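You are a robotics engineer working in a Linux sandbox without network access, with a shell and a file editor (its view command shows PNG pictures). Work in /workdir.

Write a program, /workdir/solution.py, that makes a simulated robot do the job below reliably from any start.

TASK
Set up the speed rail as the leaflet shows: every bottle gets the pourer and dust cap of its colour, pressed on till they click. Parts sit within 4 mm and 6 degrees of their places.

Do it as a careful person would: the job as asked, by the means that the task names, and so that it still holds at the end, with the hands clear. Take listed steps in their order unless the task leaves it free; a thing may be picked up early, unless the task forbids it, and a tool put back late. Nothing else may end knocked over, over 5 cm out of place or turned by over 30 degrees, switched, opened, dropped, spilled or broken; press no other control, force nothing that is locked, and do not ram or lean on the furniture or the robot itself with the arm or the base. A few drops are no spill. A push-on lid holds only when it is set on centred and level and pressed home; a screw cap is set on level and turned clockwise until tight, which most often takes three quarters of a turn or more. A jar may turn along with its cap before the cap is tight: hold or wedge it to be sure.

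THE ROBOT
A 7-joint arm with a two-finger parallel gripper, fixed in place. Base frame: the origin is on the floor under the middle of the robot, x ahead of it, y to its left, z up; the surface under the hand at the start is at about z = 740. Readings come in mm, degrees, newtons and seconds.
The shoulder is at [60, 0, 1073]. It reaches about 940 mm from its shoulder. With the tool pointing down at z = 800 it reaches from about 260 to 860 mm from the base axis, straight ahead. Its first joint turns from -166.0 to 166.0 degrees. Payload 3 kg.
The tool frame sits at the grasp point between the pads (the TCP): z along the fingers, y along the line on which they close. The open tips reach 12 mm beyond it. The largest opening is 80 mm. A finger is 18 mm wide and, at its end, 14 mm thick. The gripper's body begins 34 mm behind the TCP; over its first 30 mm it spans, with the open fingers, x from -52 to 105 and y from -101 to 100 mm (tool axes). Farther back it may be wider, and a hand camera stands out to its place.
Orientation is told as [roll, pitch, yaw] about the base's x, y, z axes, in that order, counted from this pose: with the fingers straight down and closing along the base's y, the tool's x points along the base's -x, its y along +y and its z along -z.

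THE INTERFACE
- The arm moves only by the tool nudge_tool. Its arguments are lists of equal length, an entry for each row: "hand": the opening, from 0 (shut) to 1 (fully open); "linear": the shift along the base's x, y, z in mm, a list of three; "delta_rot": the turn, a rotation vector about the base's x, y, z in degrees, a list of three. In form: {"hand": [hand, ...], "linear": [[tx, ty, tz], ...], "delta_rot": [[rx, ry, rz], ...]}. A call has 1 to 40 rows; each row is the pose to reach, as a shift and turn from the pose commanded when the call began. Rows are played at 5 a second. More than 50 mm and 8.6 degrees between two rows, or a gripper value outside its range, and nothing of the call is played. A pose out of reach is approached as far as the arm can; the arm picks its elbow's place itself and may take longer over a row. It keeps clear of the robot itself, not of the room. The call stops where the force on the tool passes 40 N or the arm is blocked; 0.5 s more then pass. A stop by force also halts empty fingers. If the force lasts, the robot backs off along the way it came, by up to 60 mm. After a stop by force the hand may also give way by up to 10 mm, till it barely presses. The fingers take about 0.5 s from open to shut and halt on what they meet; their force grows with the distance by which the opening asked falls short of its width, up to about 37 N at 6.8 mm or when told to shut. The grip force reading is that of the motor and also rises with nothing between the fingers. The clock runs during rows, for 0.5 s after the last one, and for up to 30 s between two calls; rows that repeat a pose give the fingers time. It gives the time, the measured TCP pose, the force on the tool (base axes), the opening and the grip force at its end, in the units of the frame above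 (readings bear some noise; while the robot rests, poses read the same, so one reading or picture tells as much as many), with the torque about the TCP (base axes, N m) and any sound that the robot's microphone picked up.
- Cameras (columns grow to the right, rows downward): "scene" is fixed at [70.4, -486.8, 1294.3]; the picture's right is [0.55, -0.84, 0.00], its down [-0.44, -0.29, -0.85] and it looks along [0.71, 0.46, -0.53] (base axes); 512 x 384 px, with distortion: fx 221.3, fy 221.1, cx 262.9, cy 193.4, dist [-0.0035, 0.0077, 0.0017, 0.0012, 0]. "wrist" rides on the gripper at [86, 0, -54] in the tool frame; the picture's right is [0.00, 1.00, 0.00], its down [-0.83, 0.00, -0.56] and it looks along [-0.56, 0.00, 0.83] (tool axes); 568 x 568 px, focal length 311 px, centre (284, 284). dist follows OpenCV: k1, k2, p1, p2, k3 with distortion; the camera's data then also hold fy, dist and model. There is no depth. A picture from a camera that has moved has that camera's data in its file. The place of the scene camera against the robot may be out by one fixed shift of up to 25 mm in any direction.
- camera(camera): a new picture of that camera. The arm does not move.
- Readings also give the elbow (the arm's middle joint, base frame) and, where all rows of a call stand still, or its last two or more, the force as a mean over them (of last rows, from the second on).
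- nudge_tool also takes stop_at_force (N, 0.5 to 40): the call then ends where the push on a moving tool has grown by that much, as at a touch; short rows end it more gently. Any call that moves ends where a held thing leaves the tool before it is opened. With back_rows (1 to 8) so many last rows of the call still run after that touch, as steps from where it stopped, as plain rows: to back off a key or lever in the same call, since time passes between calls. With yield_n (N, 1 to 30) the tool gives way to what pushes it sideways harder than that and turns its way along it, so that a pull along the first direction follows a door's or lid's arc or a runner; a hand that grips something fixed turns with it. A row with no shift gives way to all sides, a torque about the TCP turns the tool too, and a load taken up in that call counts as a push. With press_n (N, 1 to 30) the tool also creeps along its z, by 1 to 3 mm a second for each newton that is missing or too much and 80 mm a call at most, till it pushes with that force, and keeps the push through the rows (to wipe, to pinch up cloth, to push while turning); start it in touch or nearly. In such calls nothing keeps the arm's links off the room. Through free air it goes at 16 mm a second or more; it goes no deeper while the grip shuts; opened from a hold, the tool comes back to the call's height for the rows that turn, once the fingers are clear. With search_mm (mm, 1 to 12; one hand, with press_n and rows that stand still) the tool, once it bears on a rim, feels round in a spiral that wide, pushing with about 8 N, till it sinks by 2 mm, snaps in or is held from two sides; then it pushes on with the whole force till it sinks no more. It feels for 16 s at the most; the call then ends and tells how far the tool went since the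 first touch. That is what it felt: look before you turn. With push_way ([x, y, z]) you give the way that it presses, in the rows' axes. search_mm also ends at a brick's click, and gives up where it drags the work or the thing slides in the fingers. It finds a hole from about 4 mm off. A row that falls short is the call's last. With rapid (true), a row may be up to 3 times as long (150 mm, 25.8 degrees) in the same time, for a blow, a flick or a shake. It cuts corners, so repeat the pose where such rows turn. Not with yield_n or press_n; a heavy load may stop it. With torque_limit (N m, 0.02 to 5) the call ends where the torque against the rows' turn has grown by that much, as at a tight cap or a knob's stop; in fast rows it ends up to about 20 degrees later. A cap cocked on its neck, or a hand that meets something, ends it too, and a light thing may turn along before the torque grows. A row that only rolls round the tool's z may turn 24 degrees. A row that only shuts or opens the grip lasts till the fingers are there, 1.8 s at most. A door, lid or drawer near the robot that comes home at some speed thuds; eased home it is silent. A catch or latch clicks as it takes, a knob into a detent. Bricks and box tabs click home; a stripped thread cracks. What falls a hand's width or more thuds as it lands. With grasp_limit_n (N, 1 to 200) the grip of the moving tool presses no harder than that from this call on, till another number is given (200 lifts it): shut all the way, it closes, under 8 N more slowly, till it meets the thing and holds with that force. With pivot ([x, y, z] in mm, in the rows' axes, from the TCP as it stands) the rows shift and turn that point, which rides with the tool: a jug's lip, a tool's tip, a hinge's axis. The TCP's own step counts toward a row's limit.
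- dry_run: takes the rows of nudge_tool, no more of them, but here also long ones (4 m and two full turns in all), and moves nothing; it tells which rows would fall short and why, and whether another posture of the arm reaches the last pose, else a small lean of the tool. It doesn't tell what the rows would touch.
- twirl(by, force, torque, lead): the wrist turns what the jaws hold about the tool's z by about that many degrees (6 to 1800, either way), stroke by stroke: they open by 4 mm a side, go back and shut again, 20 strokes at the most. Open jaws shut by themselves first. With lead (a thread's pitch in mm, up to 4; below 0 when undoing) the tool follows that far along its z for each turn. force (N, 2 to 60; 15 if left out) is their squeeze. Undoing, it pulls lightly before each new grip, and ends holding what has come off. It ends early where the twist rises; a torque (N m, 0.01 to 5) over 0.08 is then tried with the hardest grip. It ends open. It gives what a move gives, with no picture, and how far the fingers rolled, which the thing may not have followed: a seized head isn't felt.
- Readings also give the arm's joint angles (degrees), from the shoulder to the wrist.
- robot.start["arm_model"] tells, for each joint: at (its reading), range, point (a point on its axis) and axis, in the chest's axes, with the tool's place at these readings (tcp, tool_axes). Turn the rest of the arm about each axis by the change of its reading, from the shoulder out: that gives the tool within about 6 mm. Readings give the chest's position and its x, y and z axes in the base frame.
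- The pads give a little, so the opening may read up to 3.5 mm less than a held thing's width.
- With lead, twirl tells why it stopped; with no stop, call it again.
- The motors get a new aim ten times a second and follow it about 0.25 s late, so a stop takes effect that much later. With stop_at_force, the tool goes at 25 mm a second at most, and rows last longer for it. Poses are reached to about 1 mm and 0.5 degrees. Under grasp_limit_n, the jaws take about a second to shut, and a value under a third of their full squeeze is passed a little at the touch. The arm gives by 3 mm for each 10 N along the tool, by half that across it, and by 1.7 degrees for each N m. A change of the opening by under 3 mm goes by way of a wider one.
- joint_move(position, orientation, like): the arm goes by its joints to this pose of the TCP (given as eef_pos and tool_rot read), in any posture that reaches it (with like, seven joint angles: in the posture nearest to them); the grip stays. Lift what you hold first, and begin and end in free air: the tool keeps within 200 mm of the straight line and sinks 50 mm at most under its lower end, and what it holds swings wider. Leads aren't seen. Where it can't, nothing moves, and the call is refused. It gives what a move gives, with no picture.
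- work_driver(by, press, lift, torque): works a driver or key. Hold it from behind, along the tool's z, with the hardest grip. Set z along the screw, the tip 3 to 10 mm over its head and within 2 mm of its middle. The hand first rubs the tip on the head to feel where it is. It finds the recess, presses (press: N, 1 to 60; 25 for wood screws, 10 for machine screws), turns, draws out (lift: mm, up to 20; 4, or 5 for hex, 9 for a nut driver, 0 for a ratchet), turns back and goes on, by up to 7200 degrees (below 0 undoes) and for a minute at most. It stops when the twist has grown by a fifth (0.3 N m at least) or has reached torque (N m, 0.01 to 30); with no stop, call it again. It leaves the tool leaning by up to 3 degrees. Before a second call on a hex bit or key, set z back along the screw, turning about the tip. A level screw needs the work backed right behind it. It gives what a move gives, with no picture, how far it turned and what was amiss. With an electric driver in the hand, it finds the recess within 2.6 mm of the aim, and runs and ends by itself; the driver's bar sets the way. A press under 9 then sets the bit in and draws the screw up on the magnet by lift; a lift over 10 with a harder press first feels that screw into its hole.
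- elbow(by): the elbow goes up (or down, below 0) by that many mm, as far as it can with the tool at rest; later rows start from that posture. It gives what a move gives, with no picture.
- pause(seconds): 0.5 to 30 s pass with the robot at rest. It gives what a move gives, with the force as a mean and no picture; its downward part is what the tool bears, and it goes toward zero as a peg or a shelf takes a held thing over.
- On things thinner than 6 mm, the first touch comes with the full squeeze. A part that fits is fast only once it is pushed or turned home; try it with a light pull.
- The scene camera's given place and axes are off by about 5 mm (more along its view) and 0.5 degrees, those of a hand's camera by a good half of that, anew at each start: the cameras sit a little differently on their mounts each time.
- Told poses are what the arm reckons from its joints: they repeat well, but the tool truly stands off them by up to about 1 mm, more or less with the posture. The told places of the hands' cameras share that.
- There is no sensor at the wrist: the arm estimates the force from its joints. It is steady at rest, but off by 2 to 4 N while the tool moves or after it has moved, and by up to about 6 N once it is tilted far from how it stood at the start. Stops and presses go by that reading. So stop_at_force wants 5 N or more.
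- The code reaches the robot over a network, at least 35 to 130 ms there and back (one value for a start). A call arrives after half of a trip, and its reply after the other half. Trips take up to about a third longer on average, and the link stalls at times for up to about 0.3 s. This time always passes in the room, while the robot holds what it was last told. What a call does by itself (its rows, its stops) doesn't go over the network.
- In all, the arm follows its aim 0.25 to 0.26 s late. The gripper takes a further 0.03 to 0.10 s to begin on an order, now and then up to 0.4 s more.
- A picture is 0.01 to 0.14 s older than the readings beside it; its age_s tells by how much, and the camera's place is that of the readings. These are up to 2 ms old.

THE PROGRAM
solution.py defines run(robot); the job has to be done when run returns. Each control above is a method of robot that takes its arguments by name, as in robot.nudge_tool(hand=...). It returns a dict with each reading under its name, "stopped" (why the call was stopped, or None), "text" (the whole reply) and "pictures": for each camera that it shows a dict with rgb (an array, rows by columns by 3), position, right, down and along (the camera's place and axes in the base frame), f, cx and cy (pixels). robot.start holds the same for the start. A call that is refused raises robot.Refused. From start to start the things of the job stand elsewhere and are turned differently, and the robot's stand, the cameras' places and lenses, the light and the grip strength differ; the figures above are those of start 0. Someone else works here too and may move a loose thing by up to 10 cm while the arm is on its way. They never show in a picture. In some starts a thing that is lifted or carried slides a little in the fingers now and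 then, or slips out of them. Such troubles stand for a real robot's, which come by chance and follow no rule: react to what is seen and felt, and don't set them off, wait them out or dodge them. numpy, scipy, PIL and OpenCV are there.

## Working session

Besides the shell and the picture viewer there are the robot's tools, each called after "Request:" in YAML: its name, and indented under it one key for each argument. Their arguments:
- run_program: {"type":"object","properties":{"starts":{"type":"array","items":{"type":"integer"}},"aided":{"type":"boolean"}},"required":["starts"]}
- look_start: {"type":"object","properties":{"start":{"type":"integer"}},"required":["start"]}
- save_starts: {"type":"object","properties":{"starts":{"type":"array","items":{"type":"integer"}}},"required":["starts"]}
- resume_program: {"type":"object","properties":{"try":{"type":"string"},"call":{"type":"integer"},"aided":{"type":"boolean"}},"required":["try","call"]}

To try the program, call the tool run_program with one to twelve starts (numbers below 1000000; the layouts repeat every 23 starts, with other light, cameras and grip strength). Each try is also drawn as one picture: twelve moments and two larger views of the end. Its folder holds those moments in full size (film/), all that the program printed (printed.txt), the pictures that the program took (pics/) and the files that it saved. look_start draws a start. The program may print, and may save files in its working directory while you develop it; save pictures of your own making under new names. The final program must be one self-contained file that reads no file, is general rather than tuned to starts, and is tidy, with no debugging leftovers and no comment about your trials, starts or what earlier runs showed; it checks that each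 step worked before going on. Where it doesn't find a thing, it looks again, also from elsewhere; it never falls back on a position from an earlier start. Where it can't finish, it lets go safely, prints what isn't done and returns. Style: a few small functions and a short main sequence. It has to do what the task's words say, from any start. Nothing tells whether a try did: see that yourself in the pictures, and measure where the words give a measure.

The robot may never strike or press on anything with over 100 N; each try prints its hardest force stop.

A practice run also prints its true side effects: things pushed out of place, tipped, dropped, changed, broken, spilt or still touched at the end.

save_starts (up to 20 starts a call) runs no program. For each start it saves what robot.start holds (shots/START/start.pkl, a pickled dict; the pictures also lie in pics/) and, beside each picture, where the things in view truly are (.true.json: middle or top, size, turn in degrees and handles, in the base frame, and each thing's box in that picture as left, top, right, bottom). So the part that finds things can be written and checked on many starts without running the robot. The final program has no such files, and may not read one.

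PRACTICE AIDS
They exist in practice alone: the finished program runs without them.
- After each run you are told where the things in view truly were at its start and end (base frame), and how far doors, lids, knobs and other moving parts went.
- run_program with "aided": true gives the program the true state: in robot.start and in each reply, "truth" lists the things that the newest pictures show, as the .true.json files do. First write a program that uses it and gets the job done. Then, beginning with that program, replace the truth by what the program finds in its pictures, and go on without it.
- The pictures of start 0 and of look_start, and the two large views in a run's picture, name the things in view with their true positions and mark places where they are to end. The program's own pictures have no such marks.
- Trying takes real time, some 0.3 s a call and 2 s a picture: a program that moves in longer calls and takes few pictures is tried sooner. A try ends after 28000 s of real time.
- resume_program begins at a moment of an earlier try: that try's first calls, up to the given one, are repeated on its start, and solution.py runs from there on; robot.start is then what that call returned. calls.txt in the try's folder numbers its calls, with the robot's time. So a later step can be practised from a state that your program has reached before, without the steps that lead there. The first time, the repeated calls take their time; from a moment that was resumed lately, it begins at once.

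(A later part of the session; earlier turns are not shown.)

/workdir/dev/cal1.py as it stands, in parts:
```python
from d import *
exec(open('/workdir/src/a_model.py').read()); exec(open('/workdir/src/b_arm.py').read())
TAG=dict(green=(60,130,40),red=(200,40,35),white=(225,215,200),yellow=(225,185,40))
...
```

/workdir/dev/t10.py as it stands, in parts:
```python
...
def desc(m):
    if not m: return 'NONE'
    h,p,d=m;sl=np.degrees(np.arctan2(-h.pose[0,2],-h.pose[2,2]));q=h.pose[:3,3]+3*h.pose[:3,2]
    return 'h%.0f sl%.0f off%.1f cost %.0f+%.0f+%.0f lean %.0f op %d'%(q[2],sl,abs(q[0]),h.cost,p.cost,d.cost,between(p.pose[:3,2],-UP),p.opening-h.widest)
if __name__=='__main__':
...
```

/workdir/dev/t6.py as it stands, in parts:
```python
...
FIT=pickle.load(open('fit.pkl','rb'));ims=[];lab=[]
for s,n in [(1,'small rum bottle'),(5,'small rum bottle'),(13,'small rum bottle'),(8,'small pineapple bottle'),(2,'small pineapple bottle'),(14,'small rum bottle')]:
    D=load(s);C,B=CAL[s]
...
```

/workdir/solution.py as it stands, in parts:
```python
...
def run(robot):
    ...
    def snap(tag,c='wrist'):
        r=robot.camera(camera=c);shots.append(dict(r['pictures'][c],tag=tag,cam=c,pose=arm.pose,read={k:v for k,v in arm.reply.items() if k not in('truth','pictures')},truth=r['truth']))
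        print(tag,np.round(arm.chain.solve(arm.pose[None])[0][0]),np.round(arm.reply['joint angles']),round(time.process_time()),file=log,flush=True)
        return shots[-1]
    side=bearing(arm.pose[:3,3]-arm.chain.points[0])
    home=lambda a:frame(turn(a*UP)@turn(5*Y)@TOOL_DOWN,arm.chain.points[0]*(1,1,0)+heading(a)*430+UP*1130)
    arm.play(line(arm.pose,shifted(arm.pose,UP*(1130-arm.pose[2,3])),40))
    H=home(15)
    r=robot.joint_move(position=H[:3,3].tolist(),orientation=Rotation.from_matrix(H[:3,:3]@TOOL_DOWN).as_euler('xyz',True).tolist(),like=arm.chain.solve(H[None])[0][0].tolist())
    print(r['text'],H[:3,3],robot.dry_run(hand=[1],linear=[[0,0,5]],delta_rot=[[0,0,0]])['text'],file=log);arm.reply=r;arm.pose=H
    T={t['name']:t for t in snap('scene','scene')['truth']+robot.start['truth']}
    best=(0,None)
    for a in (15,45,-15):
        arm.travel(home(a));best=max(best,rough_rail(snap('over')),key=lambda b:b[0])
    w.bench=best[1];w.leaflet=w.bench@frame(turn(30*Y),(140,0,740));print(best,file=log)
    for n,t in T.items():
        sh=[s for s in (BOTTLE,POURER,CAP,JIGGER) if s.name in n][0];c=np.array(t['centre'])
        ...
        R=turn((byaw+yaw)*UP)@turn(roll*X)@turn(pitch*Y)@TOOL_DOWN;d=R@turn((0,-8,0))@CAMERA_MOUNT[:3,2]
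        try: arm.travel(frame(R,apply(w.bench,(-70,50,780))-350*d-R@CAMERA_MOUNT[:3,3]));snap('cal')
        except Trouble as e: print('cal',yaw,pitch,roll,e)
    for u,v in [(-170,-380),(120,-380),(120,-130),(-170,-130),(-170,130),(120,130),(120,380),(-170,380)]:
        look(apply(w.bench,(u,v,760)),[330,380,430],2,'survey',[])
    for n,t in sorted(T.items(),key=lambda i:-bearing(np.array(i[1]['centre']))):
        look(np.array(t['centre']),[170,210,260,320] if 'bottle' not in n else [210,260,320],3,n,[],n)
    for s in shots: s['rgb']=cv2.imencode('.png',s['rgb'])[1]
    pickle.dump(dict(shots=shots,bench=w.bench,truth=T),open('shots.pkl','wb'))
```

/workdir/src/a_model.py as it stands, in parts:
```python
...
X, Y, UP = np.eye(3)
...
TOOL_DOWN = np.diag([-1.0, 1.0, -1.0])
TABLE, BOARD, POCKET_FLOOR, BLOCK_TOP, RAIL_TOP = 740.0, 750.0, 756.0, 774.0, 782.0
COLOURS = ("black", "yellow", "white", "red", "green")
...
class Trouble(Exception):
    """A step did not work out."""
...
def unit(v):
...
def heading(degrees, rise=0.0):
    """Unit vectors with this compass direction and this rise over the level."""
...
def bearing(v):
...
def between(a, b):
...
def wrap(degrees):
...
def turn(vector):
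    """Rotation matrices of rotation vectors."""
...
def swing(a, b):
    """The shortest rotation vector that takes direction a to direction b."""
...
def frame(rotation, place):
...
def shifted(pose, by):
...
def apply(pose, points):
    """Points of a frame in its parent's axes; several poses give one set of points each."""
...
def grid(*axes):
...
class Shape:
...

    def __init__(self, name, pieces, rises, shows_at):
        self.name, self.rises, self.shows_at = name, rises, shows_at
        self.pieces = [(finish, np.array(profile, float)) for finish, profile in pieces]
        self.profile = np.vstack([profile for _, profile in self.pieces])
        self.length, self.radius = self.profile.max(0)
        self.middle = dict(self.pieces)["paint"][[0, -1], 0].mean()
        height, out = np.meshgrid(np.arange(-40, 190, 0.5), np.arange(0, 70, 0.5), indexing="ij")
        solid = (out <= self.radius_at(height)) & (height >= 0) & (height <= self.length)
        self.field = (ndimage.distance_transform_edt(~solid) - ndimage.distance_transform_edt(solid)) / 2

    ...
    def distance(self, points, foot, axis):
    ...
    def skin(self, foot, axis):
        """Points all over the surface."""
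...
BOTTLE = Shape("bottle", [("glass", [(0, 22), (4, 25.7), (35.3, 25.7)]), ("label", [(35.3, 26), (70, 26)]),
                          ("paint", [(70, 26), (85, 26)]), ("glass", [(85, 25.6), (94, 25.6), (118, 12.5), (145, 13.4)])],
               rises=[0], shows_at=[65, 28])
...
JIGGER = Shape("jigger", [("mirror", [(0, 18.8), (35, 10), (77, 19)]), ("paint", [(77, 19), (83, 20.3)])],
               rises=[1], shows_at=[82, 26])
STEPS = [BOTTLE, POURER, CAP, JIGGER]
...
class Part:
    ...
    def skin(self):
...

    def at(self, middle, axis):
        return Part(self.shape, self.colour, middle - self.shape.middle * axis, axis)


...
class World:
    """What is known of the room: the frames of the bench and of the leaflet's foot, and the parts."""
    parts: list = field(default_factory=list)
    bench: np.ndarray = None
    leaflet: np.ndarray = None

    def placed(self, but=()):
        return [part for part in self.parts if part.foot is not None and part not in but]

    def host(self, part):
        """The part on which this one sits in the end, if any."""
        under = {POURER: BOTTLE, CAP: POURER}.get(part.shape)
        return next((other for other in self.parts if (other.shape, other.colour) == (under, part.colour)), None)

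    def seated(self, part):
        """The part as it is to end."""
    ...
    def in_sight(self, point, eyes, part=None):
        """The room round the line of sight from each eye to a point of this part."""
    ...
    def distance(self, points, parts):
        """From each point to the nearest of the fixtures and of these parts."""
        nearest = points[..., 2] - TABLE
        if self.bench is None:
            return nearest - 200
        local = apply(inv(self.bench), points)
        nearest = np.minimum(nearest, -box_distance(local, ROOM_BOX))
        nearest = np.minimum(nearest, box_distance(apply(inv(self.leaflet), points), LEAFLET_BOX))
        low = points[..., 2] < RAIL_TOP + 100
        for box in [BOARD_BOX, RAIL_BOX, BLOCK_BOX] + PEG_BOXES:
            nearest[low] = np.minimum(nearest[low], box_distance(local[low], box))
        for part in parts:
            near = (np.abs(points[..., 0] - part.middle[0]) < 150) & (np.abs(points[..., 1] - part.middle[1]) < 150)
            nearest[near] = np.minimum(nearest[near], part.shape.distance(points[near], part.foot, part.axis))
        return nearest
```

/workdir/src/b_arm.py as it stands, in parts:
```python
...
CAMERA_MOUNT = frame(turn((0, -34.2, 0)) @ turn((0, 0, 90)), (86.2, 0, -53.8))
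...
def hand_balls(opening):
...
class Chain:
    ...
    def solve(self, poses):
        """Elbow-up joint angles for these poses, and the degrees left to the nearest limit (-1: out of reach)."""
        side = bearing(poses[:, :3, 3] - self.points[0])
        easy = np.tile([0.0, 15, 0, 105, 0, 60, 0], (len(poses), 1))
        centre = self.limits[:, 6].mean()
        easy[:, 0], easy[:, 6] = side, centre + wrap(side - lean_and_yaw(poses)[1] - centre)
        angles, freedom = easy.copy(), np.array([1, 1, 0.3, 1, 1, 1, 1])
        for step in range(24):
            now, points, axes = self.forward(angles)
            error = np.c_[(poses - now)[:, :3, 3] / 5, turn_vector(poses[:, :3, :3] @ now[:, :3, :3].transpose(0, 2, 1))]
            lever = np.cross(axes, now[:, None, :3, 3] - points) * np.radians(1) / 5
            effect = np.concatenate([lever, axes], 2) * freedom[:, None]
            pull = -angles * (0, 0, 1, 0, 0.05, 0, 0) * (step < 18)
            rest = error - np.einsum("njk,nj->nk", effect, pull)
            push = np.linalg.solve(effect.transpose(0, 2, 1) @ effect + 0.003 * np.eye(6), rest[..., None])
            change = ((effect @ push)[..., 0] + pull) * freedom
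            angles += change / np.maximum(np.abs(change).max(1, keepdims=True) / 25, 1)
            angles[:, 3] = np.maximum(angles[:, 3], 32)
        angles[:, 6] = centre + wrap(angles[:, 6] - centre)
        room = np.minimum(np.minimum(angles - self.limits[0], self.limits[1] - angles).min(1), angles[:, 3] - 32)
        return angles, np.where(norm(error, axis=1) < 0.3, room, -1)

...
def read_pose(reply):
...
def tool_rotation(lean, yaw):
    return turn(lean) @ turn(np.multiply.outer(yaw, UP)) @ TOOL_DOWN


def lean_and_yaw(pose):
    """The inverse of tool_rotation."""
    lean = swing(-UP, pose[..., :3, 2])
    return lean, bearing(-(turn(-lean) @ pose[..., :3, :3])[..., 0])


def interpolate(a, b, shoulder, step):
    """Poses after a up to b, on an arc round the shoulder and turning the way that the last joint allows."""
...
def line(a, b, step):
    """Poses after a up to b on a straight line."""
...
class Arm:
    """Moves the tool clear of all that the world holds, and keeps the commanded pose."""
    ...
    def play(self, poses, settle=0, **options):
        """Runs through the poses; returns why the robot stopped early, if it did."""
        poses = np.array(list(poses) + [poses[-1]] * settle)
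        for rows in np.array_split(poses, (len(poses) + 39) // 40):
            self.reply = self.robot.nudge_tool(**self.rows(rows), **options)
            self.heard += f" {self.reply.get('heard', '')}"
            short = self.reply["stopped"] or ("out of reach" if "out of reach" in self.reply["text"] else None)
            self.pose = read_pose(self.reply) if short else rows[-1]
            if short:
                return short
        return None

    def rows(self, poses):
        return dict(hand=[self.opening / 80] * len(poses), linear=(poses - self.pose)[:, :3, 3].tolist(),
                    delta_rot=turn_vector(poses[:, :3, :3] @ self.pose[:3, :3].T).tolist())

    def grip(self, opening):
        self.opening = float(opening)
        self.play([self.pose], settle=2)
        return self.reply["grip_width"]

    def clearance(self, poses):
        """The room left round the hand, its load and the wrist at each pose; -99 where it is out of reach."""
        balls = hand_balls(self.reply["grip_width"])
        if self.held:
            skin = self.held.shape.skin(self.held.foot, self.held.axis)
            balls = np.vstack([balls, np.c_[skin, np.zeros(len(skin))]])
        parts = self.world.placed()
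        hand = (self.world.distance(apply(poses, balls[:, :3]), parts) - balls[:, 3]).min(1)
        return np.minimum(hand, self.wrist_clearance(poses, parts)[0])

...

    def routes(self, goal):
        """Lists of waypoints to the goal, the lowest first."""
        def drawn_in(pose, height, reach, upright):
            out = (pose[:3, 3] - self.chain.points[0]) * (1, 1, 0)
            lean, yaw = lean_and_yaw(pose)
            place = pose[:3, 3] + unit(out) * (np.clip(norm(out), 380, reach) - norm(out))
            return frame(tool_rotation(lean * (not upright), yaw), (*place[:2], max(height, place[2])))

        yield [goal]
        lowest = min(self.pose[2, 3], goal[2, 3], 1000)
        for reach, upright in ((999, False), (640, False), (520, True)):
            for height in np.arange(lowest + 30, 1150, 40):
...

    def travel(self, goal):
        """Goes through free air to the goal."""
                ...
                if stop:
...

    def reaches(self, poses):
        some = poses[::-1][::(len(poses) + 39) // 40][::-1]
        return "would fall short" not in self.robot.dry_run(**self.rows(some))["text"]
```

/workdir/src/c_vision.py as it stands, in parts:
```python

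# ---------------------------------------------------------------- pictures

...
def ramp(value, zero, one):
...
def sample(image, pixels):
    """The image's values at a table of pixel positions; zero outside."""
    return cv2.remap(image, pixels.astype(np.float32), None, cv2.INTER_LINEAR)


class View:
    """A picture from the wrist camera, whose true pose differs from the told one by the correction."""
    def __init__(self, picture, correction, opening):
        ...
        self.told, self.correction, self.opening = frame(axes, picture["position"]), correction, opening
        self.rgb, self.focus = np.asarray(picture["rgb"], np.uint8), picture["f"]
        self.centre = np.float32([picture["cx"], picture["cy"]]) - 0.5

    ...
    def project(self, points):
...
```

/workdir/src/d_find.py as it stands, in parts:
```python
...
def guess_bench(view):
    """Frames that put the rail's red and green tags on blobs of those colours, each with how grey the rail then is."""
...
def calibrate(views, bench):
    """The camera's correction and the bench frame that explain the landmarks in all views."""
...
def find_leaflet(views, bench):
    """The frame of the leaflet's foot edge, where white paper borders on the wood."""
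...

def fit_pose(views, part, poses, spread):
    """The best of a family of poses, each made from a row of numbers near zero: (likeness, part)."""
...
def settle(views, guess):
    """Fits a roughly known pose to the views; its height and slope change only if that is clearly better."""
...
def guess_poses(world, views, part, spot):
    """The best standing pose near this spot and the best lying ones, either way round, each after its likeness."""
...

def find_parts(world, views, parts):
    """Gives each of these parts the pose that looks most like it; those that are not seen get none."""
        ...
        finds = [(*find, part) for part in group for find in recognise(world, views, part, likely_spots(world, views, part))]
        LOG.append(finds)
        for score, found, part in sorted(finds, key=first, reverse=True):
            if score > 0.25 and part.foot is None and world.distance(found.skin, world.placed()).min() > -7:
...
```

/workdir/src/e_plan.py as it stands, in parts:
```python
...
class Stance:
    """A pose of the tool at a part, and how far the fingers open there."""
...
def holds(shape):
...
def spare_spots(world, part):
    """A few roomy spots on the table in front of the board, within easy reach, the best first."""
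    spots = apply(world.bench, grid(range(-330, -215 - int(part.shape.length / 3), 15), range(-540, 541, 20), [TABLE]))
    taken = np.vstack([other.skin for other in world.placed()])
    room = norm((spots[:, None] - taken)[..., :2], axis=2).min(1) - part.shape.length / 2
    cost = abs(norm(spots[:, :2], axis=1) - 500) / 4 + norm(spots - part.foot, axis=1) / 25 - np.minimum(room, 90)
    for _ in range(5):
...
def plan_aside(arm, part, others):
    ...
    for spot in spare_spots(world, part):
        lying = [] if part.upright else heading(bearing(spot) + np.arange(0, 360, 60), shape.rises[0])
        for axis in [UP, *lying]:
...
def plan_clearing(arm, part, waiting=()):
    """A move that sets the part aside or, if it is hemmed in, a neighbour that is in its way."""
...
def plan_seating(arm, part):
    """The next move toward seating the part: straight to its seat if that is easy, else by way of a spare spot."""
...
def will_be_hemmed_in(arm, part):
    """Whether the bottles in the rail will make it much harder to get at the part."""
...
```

```bash
cd /workdir; python - <<'EOF'
s=open('src/e_plan.py').read()
s=s.replace("np.arange(0, 360, 60)","np.arange(-110, 111, 55)")
s=s.replace("grid(range(-330, -215 - int(part.shape.length / 3), 15), range(-540, 541, 20), [TABLE])","grid(range(-320, -225 - int(part.shape.length / 3), 15), range(-460, 461, 20), [TABLE])")
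s=s.replace("axis=1) - 500) / 4","axis=1) - 480) / 4")
open('src/e_plan.py','w').write(s)

s=open('src/b_arm.py').read()
s=s.replace('''    return turn(lean) @ turn(np.multiply.outer(yaw, UP)) @ TOOL_DOWN''','''    return turn(np.multiply.outer(yaw, UP)) @ turn(lean) @ TOOL_DOWN''')
s=s.replace('''    return lean, bearing(-(turn(-lean) @ pose[..., :3, :3])[..., 0])''','''    level = turn(-lean) @ pose[..., :3, :3] @ TOOL_DOWN
    return (lean[..., None, :] @ level)[..., 0, :], bearing(level[..., 0])''')
s=s.replace('hand_balls(self.reply["grip_width"])','hand_balls(round(self.reply["grip_width"]))')
s=s.replace('''            skin = self.held.shape.skin(self.held.foot, self.held.axis)
            balls = np.vstack([balls, np.c_[skin, np.zeros(len(skin))]])
''','''            balls = np.vstack([balls, np.pad(self.held.skin, ((0, 0), (0, 1)))])
''')
s+='''
    def unwind(self, side):
        """Goes up over this side of the robot and takes the plain elbow-up posture there."""
        goal = frame(tool_rotation(5 * Y, side), self.chain.points[0] * (1, 1, 0) + 430 * heading(side) + 1130 * UP)
        if self.world.bench is None:
            self.play(line(self.pose, shifted(self.pose, (goal - self.pose)[2, 3] * UP), 36))
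        else:
            self.travel(goal)
        orientation = Rotation.from_matrix(goal[:3, :3] @ TOOL_DOWN).as_euler("xyz", degrees=True)
        self.reply = self.robot.joint_move(position=goal[:3, 3].tolist(), orientation=orientation.tolist(),
                                           like=self.chain.solve(goal[None])[0][0].tolist())
        self.pose = goal
'''
open('src/b_arm.py','w').write(s)

s=open('src/a_model.py').read()
s=s.replace('''    def at(self, middle, axis):''','''    def moved(self, by):
        return Part(self.shape, self.colour, apply(by, self.foot), by[:3, :3] @ self.axis)

    def at(self, middle, axis):''')
s=s.replace('''    leaflet: np.ndarray = None
''','''    leaflet: np.ndarray = None
    unknown: float = 190.0  # how high over the table things may stand that have not been seen yet
''').replace('''        nearest = points[..., 2] - TABLE
        if self.bench is None:
            return nearest - 200
''','''        nearest = points[..., 2] - TABLE - self.unknown
        if self.bench is None:
            return nearest
''')
open('src/a_model.py','w').write(s)

s=open('src/d_find.py').read()
s=s.replace("        LOG.append(finds)\n","")
s+='''

def fit_in_hand(view, held):
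    """The pose in the tool frame of the part in the fingers, which may have slid or swung between the pads."""
    tool = view.told @ inv(CAMERA_MOUNT)

    def slipped(rows):
        swung = turn(rows[:, 3:] * Y)
        return apply(tool, swung @ held.middle + rows[:, :3]), swung @ held.axis @ tool[:3, :3].T

    near, far = (fit_pose([view], held, slipped, spread) for spread in ((1, 0.4, 1, 1.5), (4, 0.4, 4, 8)))
    score, found = far if far[0] > near[0] + 0.05 else near
    return score, found.moved(inv(tool))


def label_bearing(views, bottle):
    """The direction in which a standing bottle's label faces; where no view shows it, the middle of the hidden side."""
    angles, printed = np.arange(360), np.zeros(360)
    half_width, contrast = (42, 0.14) if bottle.colour == "white" else (67, 0.6)  # on white only the lettering shows
    band = bottle.foot + bottle.shape.radius * heading(angles) + np.r_[76, 46:67][:, None, None] * UP
    for view in views:
        blue = np.log(sample(view.rgb, view.project(band))[..., 2] + 12.0)
        differs = ndimage.grey_closing(ramp(abs(blue - blue[0]).max(0), 0.7 * contrast, 1.3 * contrast), 9, mode="wrap")
        facing = ramp(abs(wrap(angles - bearing(view.pose[:3, 3] - bottle.foot))), 62, 45)
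        printed += (differs - 0.5) * facing * sample(view.free, view.project(band)).min(0)
    inside = ndimage.uniform_filter1d(printed, 2 * half_width + 1, mode="wrap")
    return (inside + 0.1 * ndimage.gaussian_filter1d(inside, 30, mode="wrap")).argmax()
'''
open('src/d_find.py','w').write(s)
EOF
cat > src/f_eyes.py <<'EOF'


# ---------------------------------------------------------------- looking

CLEARLY_THERE = 0.4  # the least likeness of a part in close views


class Eyes:
    """Takes the wrist camera to where it sees well, and keeps the world up to date."""

    def __init__(self, arm):
        self.arm, self.world, self.correction = arm, arm.world, np.eye(4)

    def snap(self):
        return View(self.arm.robot.camera(camera="wrist")["pictures"]["wrist"], self.correction, self.arm.reply["grip_width"])

    def view_poses(self, point, distance):
        """Tool poses that have the point in the clear part of the picture, the camera's places, and what each costs."""
        yaw, pitch, across, up, farther = grid((-80, -40, 0, 40, 80, 120), range(-35, 40, 18), (-27, 0, 27), (-3, 12, 27), (0, 50, 110)).T
        rotation = tool_rotation(pitch[:, None] * Y, yaw + bearing(point))
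        sight = unit(np.c_[np.tan(np.radians(np.c_[across, -up])), np.ones(len(up))]) @ CAMERA_MOUNT[:3, :3].T
        eyes = point - (distance + farther)[:, None] * np.einsum("nij,nj->ni", rotation, sight)
        cost = abs(yaw) / 12 + abs(pitch) / 6 + abs(across) / 9 + abs(up - 12) / 6 + farther / 6
        return frame(rotation, eyes - rotation @ CAMERA_MOUNT[:3, 3]), eyes, cost

    def look(self, point, sides, distance, part=None):
        """Views of the point from as near to these directions as the arm gets."""
        poses, eyes, cost = self.view_poses(point, distance)
        cost += 1000 * (self.arm.clearance(poses, joint_room=12) < 22) - 4 * np.minimum(self.world.in_sight(point, eyes, part), 12)
        views = []
        for side in sides:
            apart = np.min([between(unit(eyes - point), unit(view.pose[:3, 3] - point)) for view in views], 0, initial=36)
            for k in np.argsort(cost + 0.8 * between(unit(eyes - point), side) - 1.5 * apart)[:5]:
                if cost[k] < 900 and self.arm.try_travel(poses[k]):
                    views.append(self.snap())
                    break
        return views

    def look_closely(self, part, point):
        sides = heading(bearing(-point) + np.array([80, 0, -80]), np.array([64, 52, 64]))
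        return self.look(point, sides, 150 + 0.6 * part.shape.length, part)

    def find_bench(self):
        """Finds the rail and the leaflet, and on the rail's marks how the camera truly sits."""
        arm, world, views = self.arm, self.world, []
        for side in (15, 45, -15, 75, -45, 30, 0):
            arm.unwind(side)
            views.append(self.snap())
            grey, bench = max(guess_bench(views[-1]), key=first, default=(0, None))
            if grey > 0.7:
                break
        else:
            raise Trouble("the rail is not in sight")
        world.bench, world.leaflet = bench, find_leaflet(views, bench)
        for yaw, pitch, roll in ((0, -10, 0), (70, 20, 0), (0, 10, 25), (-70, 20, 0), (0, 10, -25), (0, 35, 0)):
            rotation = tool_rotation((roll, pitch, 0), bearing(bench[:3, 0]) + yaw)
            if arm.try_travel(frame(rotation, apply(bench, (-70, 50, RAIL_TOP)) - rotation @ apply(CAMERA_MOUNT, (0, -50, 355)))):
                views.append(self.snap())
        views += self.sweep()
        self.correction, world.bench = calibrate(views, bench)
        views = [View(view.picture, self.correction, view.opening) for view in views]
        world.leaflet = find_leaflet(views, world.bench)
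        return views

    def sweep(self, shift=0):
        """Views of the whole table."""
        views = []
        for x, y in [(-190, y) for y in (-420, -140, 140, 420)] + [(110, y) for y in (420, 140, -140, -420)]:
            point = apply(self.world.bench, (x + shift, y + shift, BOARD))
            views += self.look(point, heading(bearing(-point) + shift + np.array([75, -75]), 68), 340)
        return views

    def survey(self):
        """Finds the bench and all the parts."""
        views = self.find_bench()
        self.world.unknown = 0
        find_parts(self.world, views, self.world.parts)
        if missing := [part for part in self.world.parts if part.foot is None]:
            self.search(missing)
        for part in sorted(self.world.placed(), key=lambda part: bearing(part.foot)):
            self.locate(part)

    def measure(self, part):
        """Looks closely at where the part is thought to be; tells whether it is there."""
        centre = part.foot + part.shape.length / 2 * part.axis
        views = self.look_closely(part, centre)
        guesses = [part] + [guess for _, guess in guess_poses(self.world, views, part, centre)]
        score, found = max((settle(views, guess) for guess in guesses), key=first)
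        if len(views) > 1 and score > CLEARLY_THERE:
            part.foot, part.axis = found.foot, found.axis
            return True
        return False

    def search(self, parts, near=None):
        """Looks for parts round a place, then all over the table, twice from different sides."""
        for shift in ([] if near is None else [None]) + [40, -40]:
            if shift is None:
                views = self.look(near * (1, 1, 0) + BOARD * UP, heading(bearing(-near) + np.array([130, 45, -45, -130]), 66), 270)
            else:
                views = self.sweep(shift)
            find_parts(self.world, views, parts)
            for part in parts:
                if part.foot is not None and not self.measure(part):
                    part.foot = None
            parts = [part for part in parts if part.foot is None]
            if not parts:
                return

    def locate(self, part):
        if not self.measure(part):
            self.search([part], near=part.foot)

    def confirm(self, part):
        """Tells from one picture whether the part is still where it was."""
        view = self.snap()
        score, found = fit_pose([view], part, lambda rows: (part.middle + rows @ [X, Y], np.tile(part.axis, (len(rows), 1))), (1.5, 1.5))
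        return score > 0.3 and norm(found.foot - part.foot) < 4

    def check_seat(self, part, goal):
        """Looks at a part from the front of the rail; it is done if it sits at its goal. Gives the views."""
        views = self.look(goal.middle, heading(bearing(-self.world.bench[:3, 0]) + np.array([33, -33]), 35), 130 + 0.7 * part.shape.length, part)
        score, found = settle(views, goal)
        part.foot, part.axis = found.foot, found.axis
        part.done = score > CLEARLY_THERE and norm(found.foot - goal.foot) < 4 and between(found.axis, UP) < 5
        return views
EOF
cat > src/g_job.py <<'EOF'


# ---------------------------------------------------------------- handling the parts

HOVER = 45.0  # how far over a grasp or a goal the last straight stretch begins


def hover_over(pose):
    """The pose from which the fingers come down on either side of a part."""
    return shifted(pose, HOVER * unit(UP - pose[2, 1] * pose[:3, 1]))


def take(arm, part, hold, stance):
    """From the hover pose, grips the part."""
    arm.grip(stance.opening)
    stop = arm.play(line(arm.pose, stance.pose, 5), settle=1, stop_at_force=10)
    if stop and norm((arm.pose - stance.pose)[:3, 3]) > 3:
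        raise Trouble(f"the way down to the {part} is blocked")
    if abs(arm.grip(0) - hold.width + 0.5) > 4.5:
        arm.grip(stance.opening)
        raise Trouble(f"the fingers missed the {part}")
    arm.held, part.foot, part.done = part.moved(inv(arm.pose)), None, False


def rise(arm, by=HOVER):
    if stop := arm.play(line(arm.pose, shifted(arm.pose, by * UP), 8)):
        raise Trouble(stop)


def pose_for(arm, goal, about):
    """The tool's pose, turned about like this one, at which the held part is at the goal."""
    rotation = turn(swing(about[:3, :3] @ arm.held.axis, goal.axis)) @ about[:3, :3]
    return frame(rotation, goal.foot - rotation @ arm.held.foot)


def carry(arm, eyes, move):
    """Brings the held part over its goal; gives the pose at which it will be there."""
    arm.travel(shifted(pose_for(arm, move.goal, move.drop.pose), HOVER * UP))
    score, held = fit_in_hand(eyes.snap(), arm.held)
    if score > 0.3 and norm(held.foot - arm.held.foot) > 2.5:
        arm.held = held
        arm.travel(shifted(pose_for(arm, move.goal, move.drop.pose), HOVER * UP))
    return pose_for(arm, move.goal, move.drop.pose)


def lower(arm, pose, beyond, force):
    """Goes down to the pose, and a little beyond, until it meets this force; gives the height left."""
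    arm.play(line(arm.pose, shifted(pose, -beyond * UP), 3.5), settle=1, stop_at_force=force)
    return (arm.pose - pose)[2, 3]


def feel_in(arm, force):
    """Feels round for the hole on whose rim the held part has landed."""
    arm.play([arm.pose], settle=5, press_n=force, search_mm=5, push_way=[0, 0, -1])
    arm.pose = read_pose(arm.reply)


def set_down(arm, pose, into_pocket):
    if lower(arm, pose, 1, 7) > 8 and into_pocket:
        feel_in(arm, 9)
        lower(arm, frame(arm.pose[:3, :3], (*arm.pose[:2, 3], pose[2, 3])), 1, 7)


def press_on(arm, pose):
    arm.heard = ""
    lower(arm, pose, 6, 14)
    if "snap" not in arm.heard:
        feel_in(arm, 16)
    if "snap" not in arm.heard:
        raise Trouble(f"the {arm.held} did not click")


def let_go(arm, part, opening):
    left = arm.held.moved(arm.pose)
    arm.grip(opening)
    arm.held, part.foot, part.axis = None, left.foot, left.axis
    rise(arm)


def carry_out(arm, eyes, move):
    """Makes one move and checks how it ended."""
    part, goal = move.part, move.goal
    arm.travel(hover_over(move.pick.pose), opening=move.pick.opening)
    if not eyes.confirm(part):
        return eyes.locate(part)
    take(arm, part, move.hold, move.pick)
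    part.moves += 1
    rise(arm)
    pose = carry(arm, eyes, move)
    if goal.done and arm.world.host(part):
        press_on(arm, pose)
    else:
        set_down(arm, pose, goal.done)
    let_go(arm, part, move.drop.opening)
    if not goal.done:
        eyes.locate(part)
    elif part.shape is BOTTLE:
        face_label(arm, eyes, part)
    else:
        eyes.check_seat(part, goal)


def face_label(arm, eyes, bottle):
    """Turns a bottle in its pocket until its label faces the front."""
    world, hold = arm.world, min(holds(BOTTLE), key=lambda hold: hold.cost)
    for _ in range(5):
        views = eyes.check_seat(bottle, world.seated(bottle))
        off = wrap(bearing(-world.bench[:3, 0]) - label_bearing(views, bottle))
        if not bottle.done or abs(off) < 3:
            return
        start = frame(turn((bearing(bottle.foot) + 20 - off / 2) * UP), bottle.foot) @ hold.pose
        end = frame(turn((bearing(bottle.foot) + 20 + off / 2) * UP), world.seated(bottle).foot) @ hold.pose
        arm.travel(hover_over(start), opening=42)
        take(arm, bottle, hold, Stance(0, start, 42))
        rise(arm, 4)
        arm.play(interpolate(arm.pose, shifted(end, 4 * UP), arm.chain.points[0], 40))
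        lower(arm, end, 1, 7)
        let_go(arm, bottle, 42)


def run(robot):
    world = World([Part(shape, colour) for shape in STEPS for colour in (["steel"] if shape is JIGGER else COLOURS)])
    arm = Arm(robot, world)
    eyes = Eyes(arm)
    eyes.survey()
    for part in world.placed():
        if part.shape is not BOTTLE and will_be_hemmed_in(arm, part):
            while not part.moves and (move := plan_clearing(arm, part)):
                carry_out(arm, eyes, move)
    for part in sorted(world.placed(), key=lambda part: (STEPS.index(part.shape), part.upright)):
        for _ in range(4):
            if not part.done:
                carry_out(arm, eyes, plan_seating(arm, part))
    arm.unwind(bearing(world.bench[:3, 3]))
EOF
python - <<'EOF'
s=open('/workdir/src/b_arm.py').read()
a=s.index('    def clearance(');b=s.index('    def routes(')
s=s[:a]+'''    def clearance(self, poses, opening=80, joint_room=1):
        """The room left round the hand, its load and the wrist at each pose; -99 where it is out of reach."""
        balls, parts = hand_balls(round(opening)), self.world.placed()
        if self.held:
            balls = np.vstack([balls, np.pad(self.held.skin, ((0, 0), (0, 1)))])
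        hand = (self.world.distance(apply(poses, balls[:, :3]), parts) - balls[:, 3]).min(1)
        wrist, joints = self.wrist_clearance(poses, parts)
        return np.where(joints > joint_room, np.minimum(hand, wrist), -99)

    def wrist_clearance(self, poses, parts):
        """The room left round the wrist and in the joints."""
        angles, room = self.chain.solve(poses)
        centres, radii = self.chain.balls(angles)
        return (self.world.distance(centres, parts) - radii).min(1), room

'''+s[b:]
a=s.index('    def travel(');b=s.index('    def reaches(')
s=s[:a]+'''    def try_travel(self, goal, opening=80):
        """Goes through free air to the goal, where an empty hand takes this opening; tells whether there was a way."""
        ends, on_the_way = np.array([self.pose, goal]), min(self.reply["grip_width"], opening)
        at_ends = np.clip(self.clearance(ends, on_the_way), -8, 25) - 2
        for route in self.routes(goal):
            legs = zip([self.pose] + route, route)
            poses = np.vstack([interpolate(a, b, self.chain.points[0], 20 if self.held else 36) for a, b in legs])
            wanted = np.minimum((at_ends + norm(poses[:, None, :3, 3] - ends[:, :3, 3], axis=2) / 6).min(1), 25)
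            if (self.clearance(poses, on_the_way) >= wanted).all() and self.reaches(poses):
                if not self.held and opening < self.opening:
                    self.grip(opening)
                if stop := self.play(poses, settle=2):
                    raise Trouble(stop)
                if not self.held and opening > self.opening:
                    self.grip(opening)
                return True
        return False

    def travel(self, goal, opening=80):
        if not self.try_travel(goal, opening):
            raise Trouble("no free way for the arm")

'''+s[b:]
open('/workdir/src/b_arm.py','w').write(s)
s=open('/workdir/src/c_vision.py').read()
s=s.replace('''        self.rgb, self.focus = np.asarray(picture["rgb"], np.uint8), picture["f"]''','''        self.picture, self.rgb, self.focus = picture, np.asarray(picture["rgb"], np.uint8), picture["f"]''')
open('/workdir/src/c_vision.py','w').write(s)
s=open('/workdir/src/g_job.py').read()
s=s.replace('''    arm.grip(stance.opening)
    stop = arm.play(line''','''    stop = arm.play(line''')
open('/workdir/src/g_job.py','w').write(s)
s=open('/workdir/src/f_eyes.py').read()
s=s.replace("4 * np.minimum(self.world.in_sight(point, eyes, part), 12)","4 * np.clip(self.world.in_sight(point, eyes, part), -12, 12)")
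open('/workdir/src/f_eyes.py','w').write(s)
EOF
cat > dev/trace.py <<'EOF'


# ======== development tracing (never part of the final file)
import pickle as _pickle, time as _time, traceback as _tb
np.set_printoptions(precision=1, suppress=True, linewidth=200)
_S = dict(truth={}, n=0, pics=[], arm=None, depth=0, t=0)
_NAME = dict(black='rum', yellow='pineapple', white='syrup', red='bitter', green='lime')
def _log(*a): print('%4d %5.0f %4.0f' % (_S['n'], _S['t'], _time.process_time()), ' ' * _S['depth'], *a, file=_S['f'], flush=True)
def _tname(p): return 'short jigger' if p.shape is JIGGER else f'small {_NAME[p.colour]} bottle' if p.shape is BOTTLE else str(p)
def _err(p):
    if p is None or p.foot is None: return 'nowhere'
    w = _S['arm'].world; s = f'{apply(inv(w.bench), p.foot)} tilt {between(p.axis, UP):.1f}'
    t = _S['truth'].get(_tname(p))
    return s + (f" ERR {p.foot + p.axis * p.shape.length / 2 - t['centre']} truetilt {t['tilt']} yaw {t['yaw']}" if t else '')
class _Robot:
    def __init__(s, r): s.r, s.start, s.Refused = r, r.start, r.Refused
    def __getattr__(s, k):
        def call(**kw):
            rep = getattr(s.r, k)(**kw); _S['n'] += 1; _S['t'] = rep.get('t', _S['t'])
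            if k == 'camera':
                _S['truth'].update({t['name']: t for t in rep.get('truth', [])}); p = rep['pictures'][kw['camera']]; a = _S['arm']
                _S['pics'].append(dict(p, rgb=cv2.imencode('.png', p['rgb'])[1], n=_S['n'], tag=_S.get('tag'), truth=rep.get('truth'), opening=a.reply['grip_width'], pose=a.pose,
                                       held=a.held and (str(a.held), a.held.foot, a.held.axis), parts=[(str(q), q.foot, q.axis, q.done) for q in a.world.parts]))
            elif k == 'dry_run':
                if 'fall short' in rep['text']: _log('DRY', rep['text'][:260].replace('\n', ' '), np.array(_S['arm'].reply['joint angles']))
            elif rep['stopped'] or rep.get('heard') or 'press_n' in kw or 'out of reach' in rep['text'] or k != 'nudge_tool':
                _log('>', k, {a: b for a, b in kw.items() if a not in ('hand', 'linear', 'delta_rot', 'like', 'position', 'orientation')}, 'STOP' if rep['stopped'] else '', (rep['stopped'] or '')[:110], rep.get('heard'), 'F', rep['wrist_force'], 'w', rep['grip_width'], 'at', rep['eef_pos'], rep['text'].split('\n')[0][:300] if 'press_n' in kw else '')
            return rep
        return call
def _wrap(owner, name, before=None, after=None):
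    g = owner if isinstance(owner, dict) else None
    f = g.get(name) if g else getattr(owner, name, None)
    if f is None: return
    def w(*a, **k):
        if before: _log(name, before(*a, **k))
        _S['depth'] += 1; old = _S.get('tag'); _S['tag'] = name + ' ' + ' '.join(str(x) for x in a if isinstance(x, Part))
        try: r = f(*a, **k)
        except Exception as e:
            if not getattr(e, 'told', 0): _log('EXC', name, repr(e)); e.told = 1
            raise
        finally: _S['depth'] -= 1; _S['tag'] = old
        if after: _log(name, '=', after(r, *a, **k))
        return r
    g.__setitem__(name, w) if g else setattr(owner, name, w)
def _desc(m):
    if not m: return 'NONE'
    h = m.hold; sl = np.degrees(np.arctan2(-h.pose[0, 2], -h.pose[2, 2])); q = h.pose[:3, 3] + 3 * h.pose[:3, 2]
    return f"{m.part} -> {'SEAT' if m.goal.done else _err(m.goal).split(' ERR')[0]} " + 'h%.0f sl%.0f off%.1f cost %.0f+%.0f+%.0f lean %.0f op %d' % (q[2], sl, abs(q[0]), h.cost, m.pick.cost, m.drop.cost, between(m.pick.pose[:3, 2], -UP), m.pick.opening)
def _q(a): return f"q {np.round(a.reply['joint angles'])} ik {np.round(a.chain.solve(a.pose[None])[0][0])}"
_G = globals()
_wrap(Arm, '__init__', after=lambda r, s, *a: _S.update(arm=s))
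_wrap(Eyes, '__init__', after=lambda r, s, *a: _S.update(eyes=s))
_wrap(Eyes, 'find_bench', after=lambda r, s: f"{len(r)} {s.world.bench[:3, 3]} {s.correction[:3, 3]} leaflet {(inv(s.world.bench) @ s.world.leaflet)[:3, 3]}")
_wrap(Eyes, 'measure', after=lambda r, s, p, *a: f"{p} {r} {max(_S.pop('sc', [0])):.2f} {_err(p)}")
_wrap(Eyes, 'search', before=lambda s, ps, near=None: [str(p) for p in ps])
_wrap(Eyes, 'confirm', after=lambda r, s, p: f"{r} {_S['fit'][0]:.2f} {_S['fit'][1].foot - p.foot}")
_wrap(Eyes, 'check_seat', after=lambda r, s, p, *g: f"{p} {p.done} {max(_S.pop('sc', [0])):.2f} {_err(p)}")
_wrap(_G, 'find_parts', after=lambda r, w, v, ps, *a: [str(p) for p in ps if p.foot is None])
_wrap(_G, 'carry_out', before=lambda a, e, m: _desc(m))
_wrap(_G, 'carry')
_wrap(_G, 'recover', before=lambda *a: '')
_wrap(_G, 'take', after=lambda r, a, p, h, st: f"w {a.reply['grip_width']} of {h.width:.1f} F {a.reply['finger_force']} {_q(a)}")
_wrap(_G, 'fit_in_hand', after=lambda r, v, h, *a: f"{r[0]:.2f} shift {r[1].foot - h.foot} swing {swing(h.axis, r[1].axis)[1]:.1f} | prior {_err(h.moved(_S['arm'].pose)).split('tilt', 1)[1]} | fit {_err(r[1].moved(_S['arm'].pose)).split('tilt', 1)[1]}")
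_wrap(_G, 'lower', after=lambda r, a, *x: f"{r:.1f} F {a.reply['wrist_force']}")
_wrap(_G, 'label_bearing', after=lambda r, v, b: r)
def _spy(name, note):
    f = _G[name]
    def w(*a, **k):
        r = f(*a, **k); note(r); return r
    _G[name] = w
_spy('settle', lambda r: _S.setdefault('sc', []).append(r[0]) if not _S['tag'].startswith('find_parts') else None)
_spy('fit_pose', lambda r: _S.update(fit=r))
_run = run
def run(robot):
    _S['f'] = open('log.txt', 'w')
    try: _run(_Robot(robot))
    except Exception: _log(_tb.format_exc()); print(_tb.format_exc()[-400:])
    w = _S['arm'].world; _log('END', [str(p) for p in w.parts if not p.done])
    _pickle.dump(dict(shots=_S['pics'], bench=w.bench, leaflet=w.leaflet, C=_S['eyes'].correction), open('shots.pkl', 'wb'))
EOF
cat > mk.sh <<'EOF'
#!/bin/bash
# mk.sh [final]
cd /workdir; cat src/*.py > solution.py; [ "$1" = final ] || cat dev/trace.py >> solution.py
python -c "import solution" && wc -l solution.py
EOF
chmod +x mk.sh; head -c 300 src/b_arm.py | head -3; printf '\n\n' | cat - src/b_arm.py > /tmp/b && head -5 /tmp/b; ./mk.sh
```

```text
# ---------------------------------------------------------------- the arm

CAMERA_MOUNT = frame(turn((0, -34.2, 0)) @ turn((0, 0, 90)), (86.2, 0, -53.8))


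# ---------------------------------------------------------------- the arm

CAMERA_MOUNT = frame(turn((0, -34.2, 0)) @ turn((0, 0, 90)), (86.2, 0, -53.8))
1324 solution.py
```

Request:
run_program:
  starts: [0,1]
  aided: true

```text
start 0: the program ran to its end; ended at 978 s after 749 calls; force stops 0; side effects: rail bitter is still touched; picture: runs/009_start0/film.png
truly, at the start (base frame, mm): small rum bottle middle [775.0, -396.0, 822.0], turned 46.0 degrees; small pineapple bottle middle [452.0, 13.0, 812.0], turned -6.0 degrees; small syrup bottle middle [753.0, -101.0, 822.0], turned -154.0 degrees; small bitter bottle middle [740.0, 390.0, 812.0], turned 64.0 degrees; small lime bottle middle [824.0, 278.0, 812.0], turned -7.0 degrees; short jigger middle [434.0, -337.0, 760.0], turned -94.0 degrees; black pourer middle [480.0, -66.0, 770.0], turned 171.0 degrees; black dust cap middle [588.0, 146.0, 768.0], turned 148.0 degrees; yellow pourer middle [447.0, 110.0, 770.0], turned 102.0 degrees; yellow dust cap middle [453.0, -182.0, 758.0], turned 101.0 degrees; white pourer middle [454.0, 286.0, 770.0], turned 166.0 degrees; white dust cap middle [534.0, -370.0, 768.0], turned 23.0 degrees; red pourer middle [625.0, 346.0, 780.0], turned -81.0 degrees; red dust cap middle [752.0, -233.0, 768.0], turned -75.0 degrees; green pourer middle [714.0, 247.0, 780.0], turned 115.0 degrees; green dust cap middle [673.0, -277.0, 768.0], turned 26.0 degrees
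truly, at the end (base frame, mm): small rum bottle middle [664.0, 156.0, 830.0], turned -87.0 degrees; small pineapple bottle middle [665.0, 84.0, 830.0], turned -87.0 degrees; small syrup bottle middle [665.0, 11.0, 830.0], turned -93.0 degrees; small bitter bottle middle [740.0, 390.0, 857.0], turned 64.0 degrees; small lime bottle middle [824.0, 278.0, 812.0], turned -7.0 degrees; short jigger middle [434.0, -337.0, 760.0], turned -94.0 degrees; black pourer middle [480.0, -66.0, 770.0], turned 171.0 degrees; black dust cap middle [588.0, 146.0, 768.0], turned 148.0 degrees; yellow pourer middle [447.0, 110.0, 770.0], turned 102.0 degrees; yellow dust cap middle [453.0, -182.0, 758.0], turned 101.0 degrees; white pourer middle [454.0, 286.0, 770.0], turned 166.0 degrees; white dust cap middle [534.0, -370.0, 768.0], turned 23.0 degrees; red pourer middle [625.0, 346.0, 780.0], turned -81.0 degrees; red dust cap middle [752.0, -233.0, 768.0], turned -75.0 degrees; green pourer middle [714.0, 247.0, 780.0], turned 115.0 degrees; green dust cap middle [673.0, -277.0, 768.0], turned 26.0 degrees
n.py", line 1282, in w
    try: r = f(*a, **k)
             ~^^^^^^^^^
  File "solution.py", line 1149, in carry
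    arm.travel(shifted(pose_for(arm, move.goal, move.drop.pose), HOVER * UP))
    ~~~~~~~~~~^^^^^^^^^^^^^^^^^^^^^^^^^^^^^^^^^^^^^^^^^^^^^^^^^^^^^^^^^^^^^^^
  File "solution.py", line 439, in travel
    raise Trouble("no free way for the arm")
<run_path>.Trouble: no free way for the arm

start 1: the program ran to its end; ended at 1049 s after 703 calls; force stops 0; side effects: rail lime is still touched; picture: runs/009_start1/film.png
truly, at the start (base frame, mm): small rum bottle middle [669.0, -491.0, 765.0], turned 0.0 degrees; small pineapple bottle middle [637.0, 248.0, 822.0], turned -66.0 degrees; small syrup bottle middle [381.0, -257.0, 765.0], turned -84.0 degrees; small bitter bottle middle [758.0, 279.0, 822.0], turned -40.0 degrees; small lime bottle middle [508.0, 349.0, 822.0], turned 160.0 degrees; short jigger middle [763.0, -13.0, 791.0], turned 25.0 degrees; black pourer middle [441.0, 137.0, 770.0], turned 109.0 degrees; black dust cap middle [469.0, -30.0, 749.0], turned 87.0 degrees; yellow pourer middle [735.0, 377.0, 770.0], turned 118.0 degrees; yellow dust cap middle [504.0, -359.0, 768.0], turned 76.0 degrees; white pourer middle [443.0, 56.0, 757.0], turned 81.0 degrees; white dust cap middle [773.0, -179.0, 768.0], turned 116.0 degrees; red pourer middle [734.0, 124.0, 780.0], turned 24.0 degrees; red dust cap middle [728.0, -238.0, 768.0], turned 56.0 degrees; green pourer middle [750.0, -94.0, 780.0], turned 66.0 degrees; green dust cap middle [481.0, -92.0, 758.0], turned 127.0 degrees
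truly, at the end (base frame, mm): small rum bottle middle [665.0, 155.0, 830.0], turned -88.0 degrees; small lime bottle middle [509.0, 349.0, 868.0], turned 160.0 degrees; short jigger middle [763.0, -13.0, 791.0], turned 25.0 degrees; yellow pourer middle [735.0, 377.0, 770.0], turned 118.0 degrees; yellow dust cap middle [504.0, -359.0, 768.0], turned 76.0 degrees; red pourer middle [369.0, 299.0, 770.0], turned 77.0 degrees; green pourer middle [341.0, -401.0, 770.0], turned -24.0 degrees; bottle board middle [638.0, -20.0, 757.0], turned -90.0 degrees; speed rail middle [660.0, -20.0, 766.0], turned -90.0 degrees
n.py", line 1282, in w
    try: r = f(*a, **k)
             ~^^^^^^^^^
  File "solution.py", line 1149, in carry
    arm.travel(shifted(pose_for(arm, move.goal, move.drop.pose), HOVER * UP))
    ~~~~~~~~~~^^^^^^^^^^^^^^^^^^^^^^^^^^^^^^^^^^^^^^^^^^^^^^^^^^^^^^^^^^^^^^^
  File "solution.py", line 439, in travel
    raise Trouble("no free way for the arm")
<run_path>.Trouble: no free way for the arm
```

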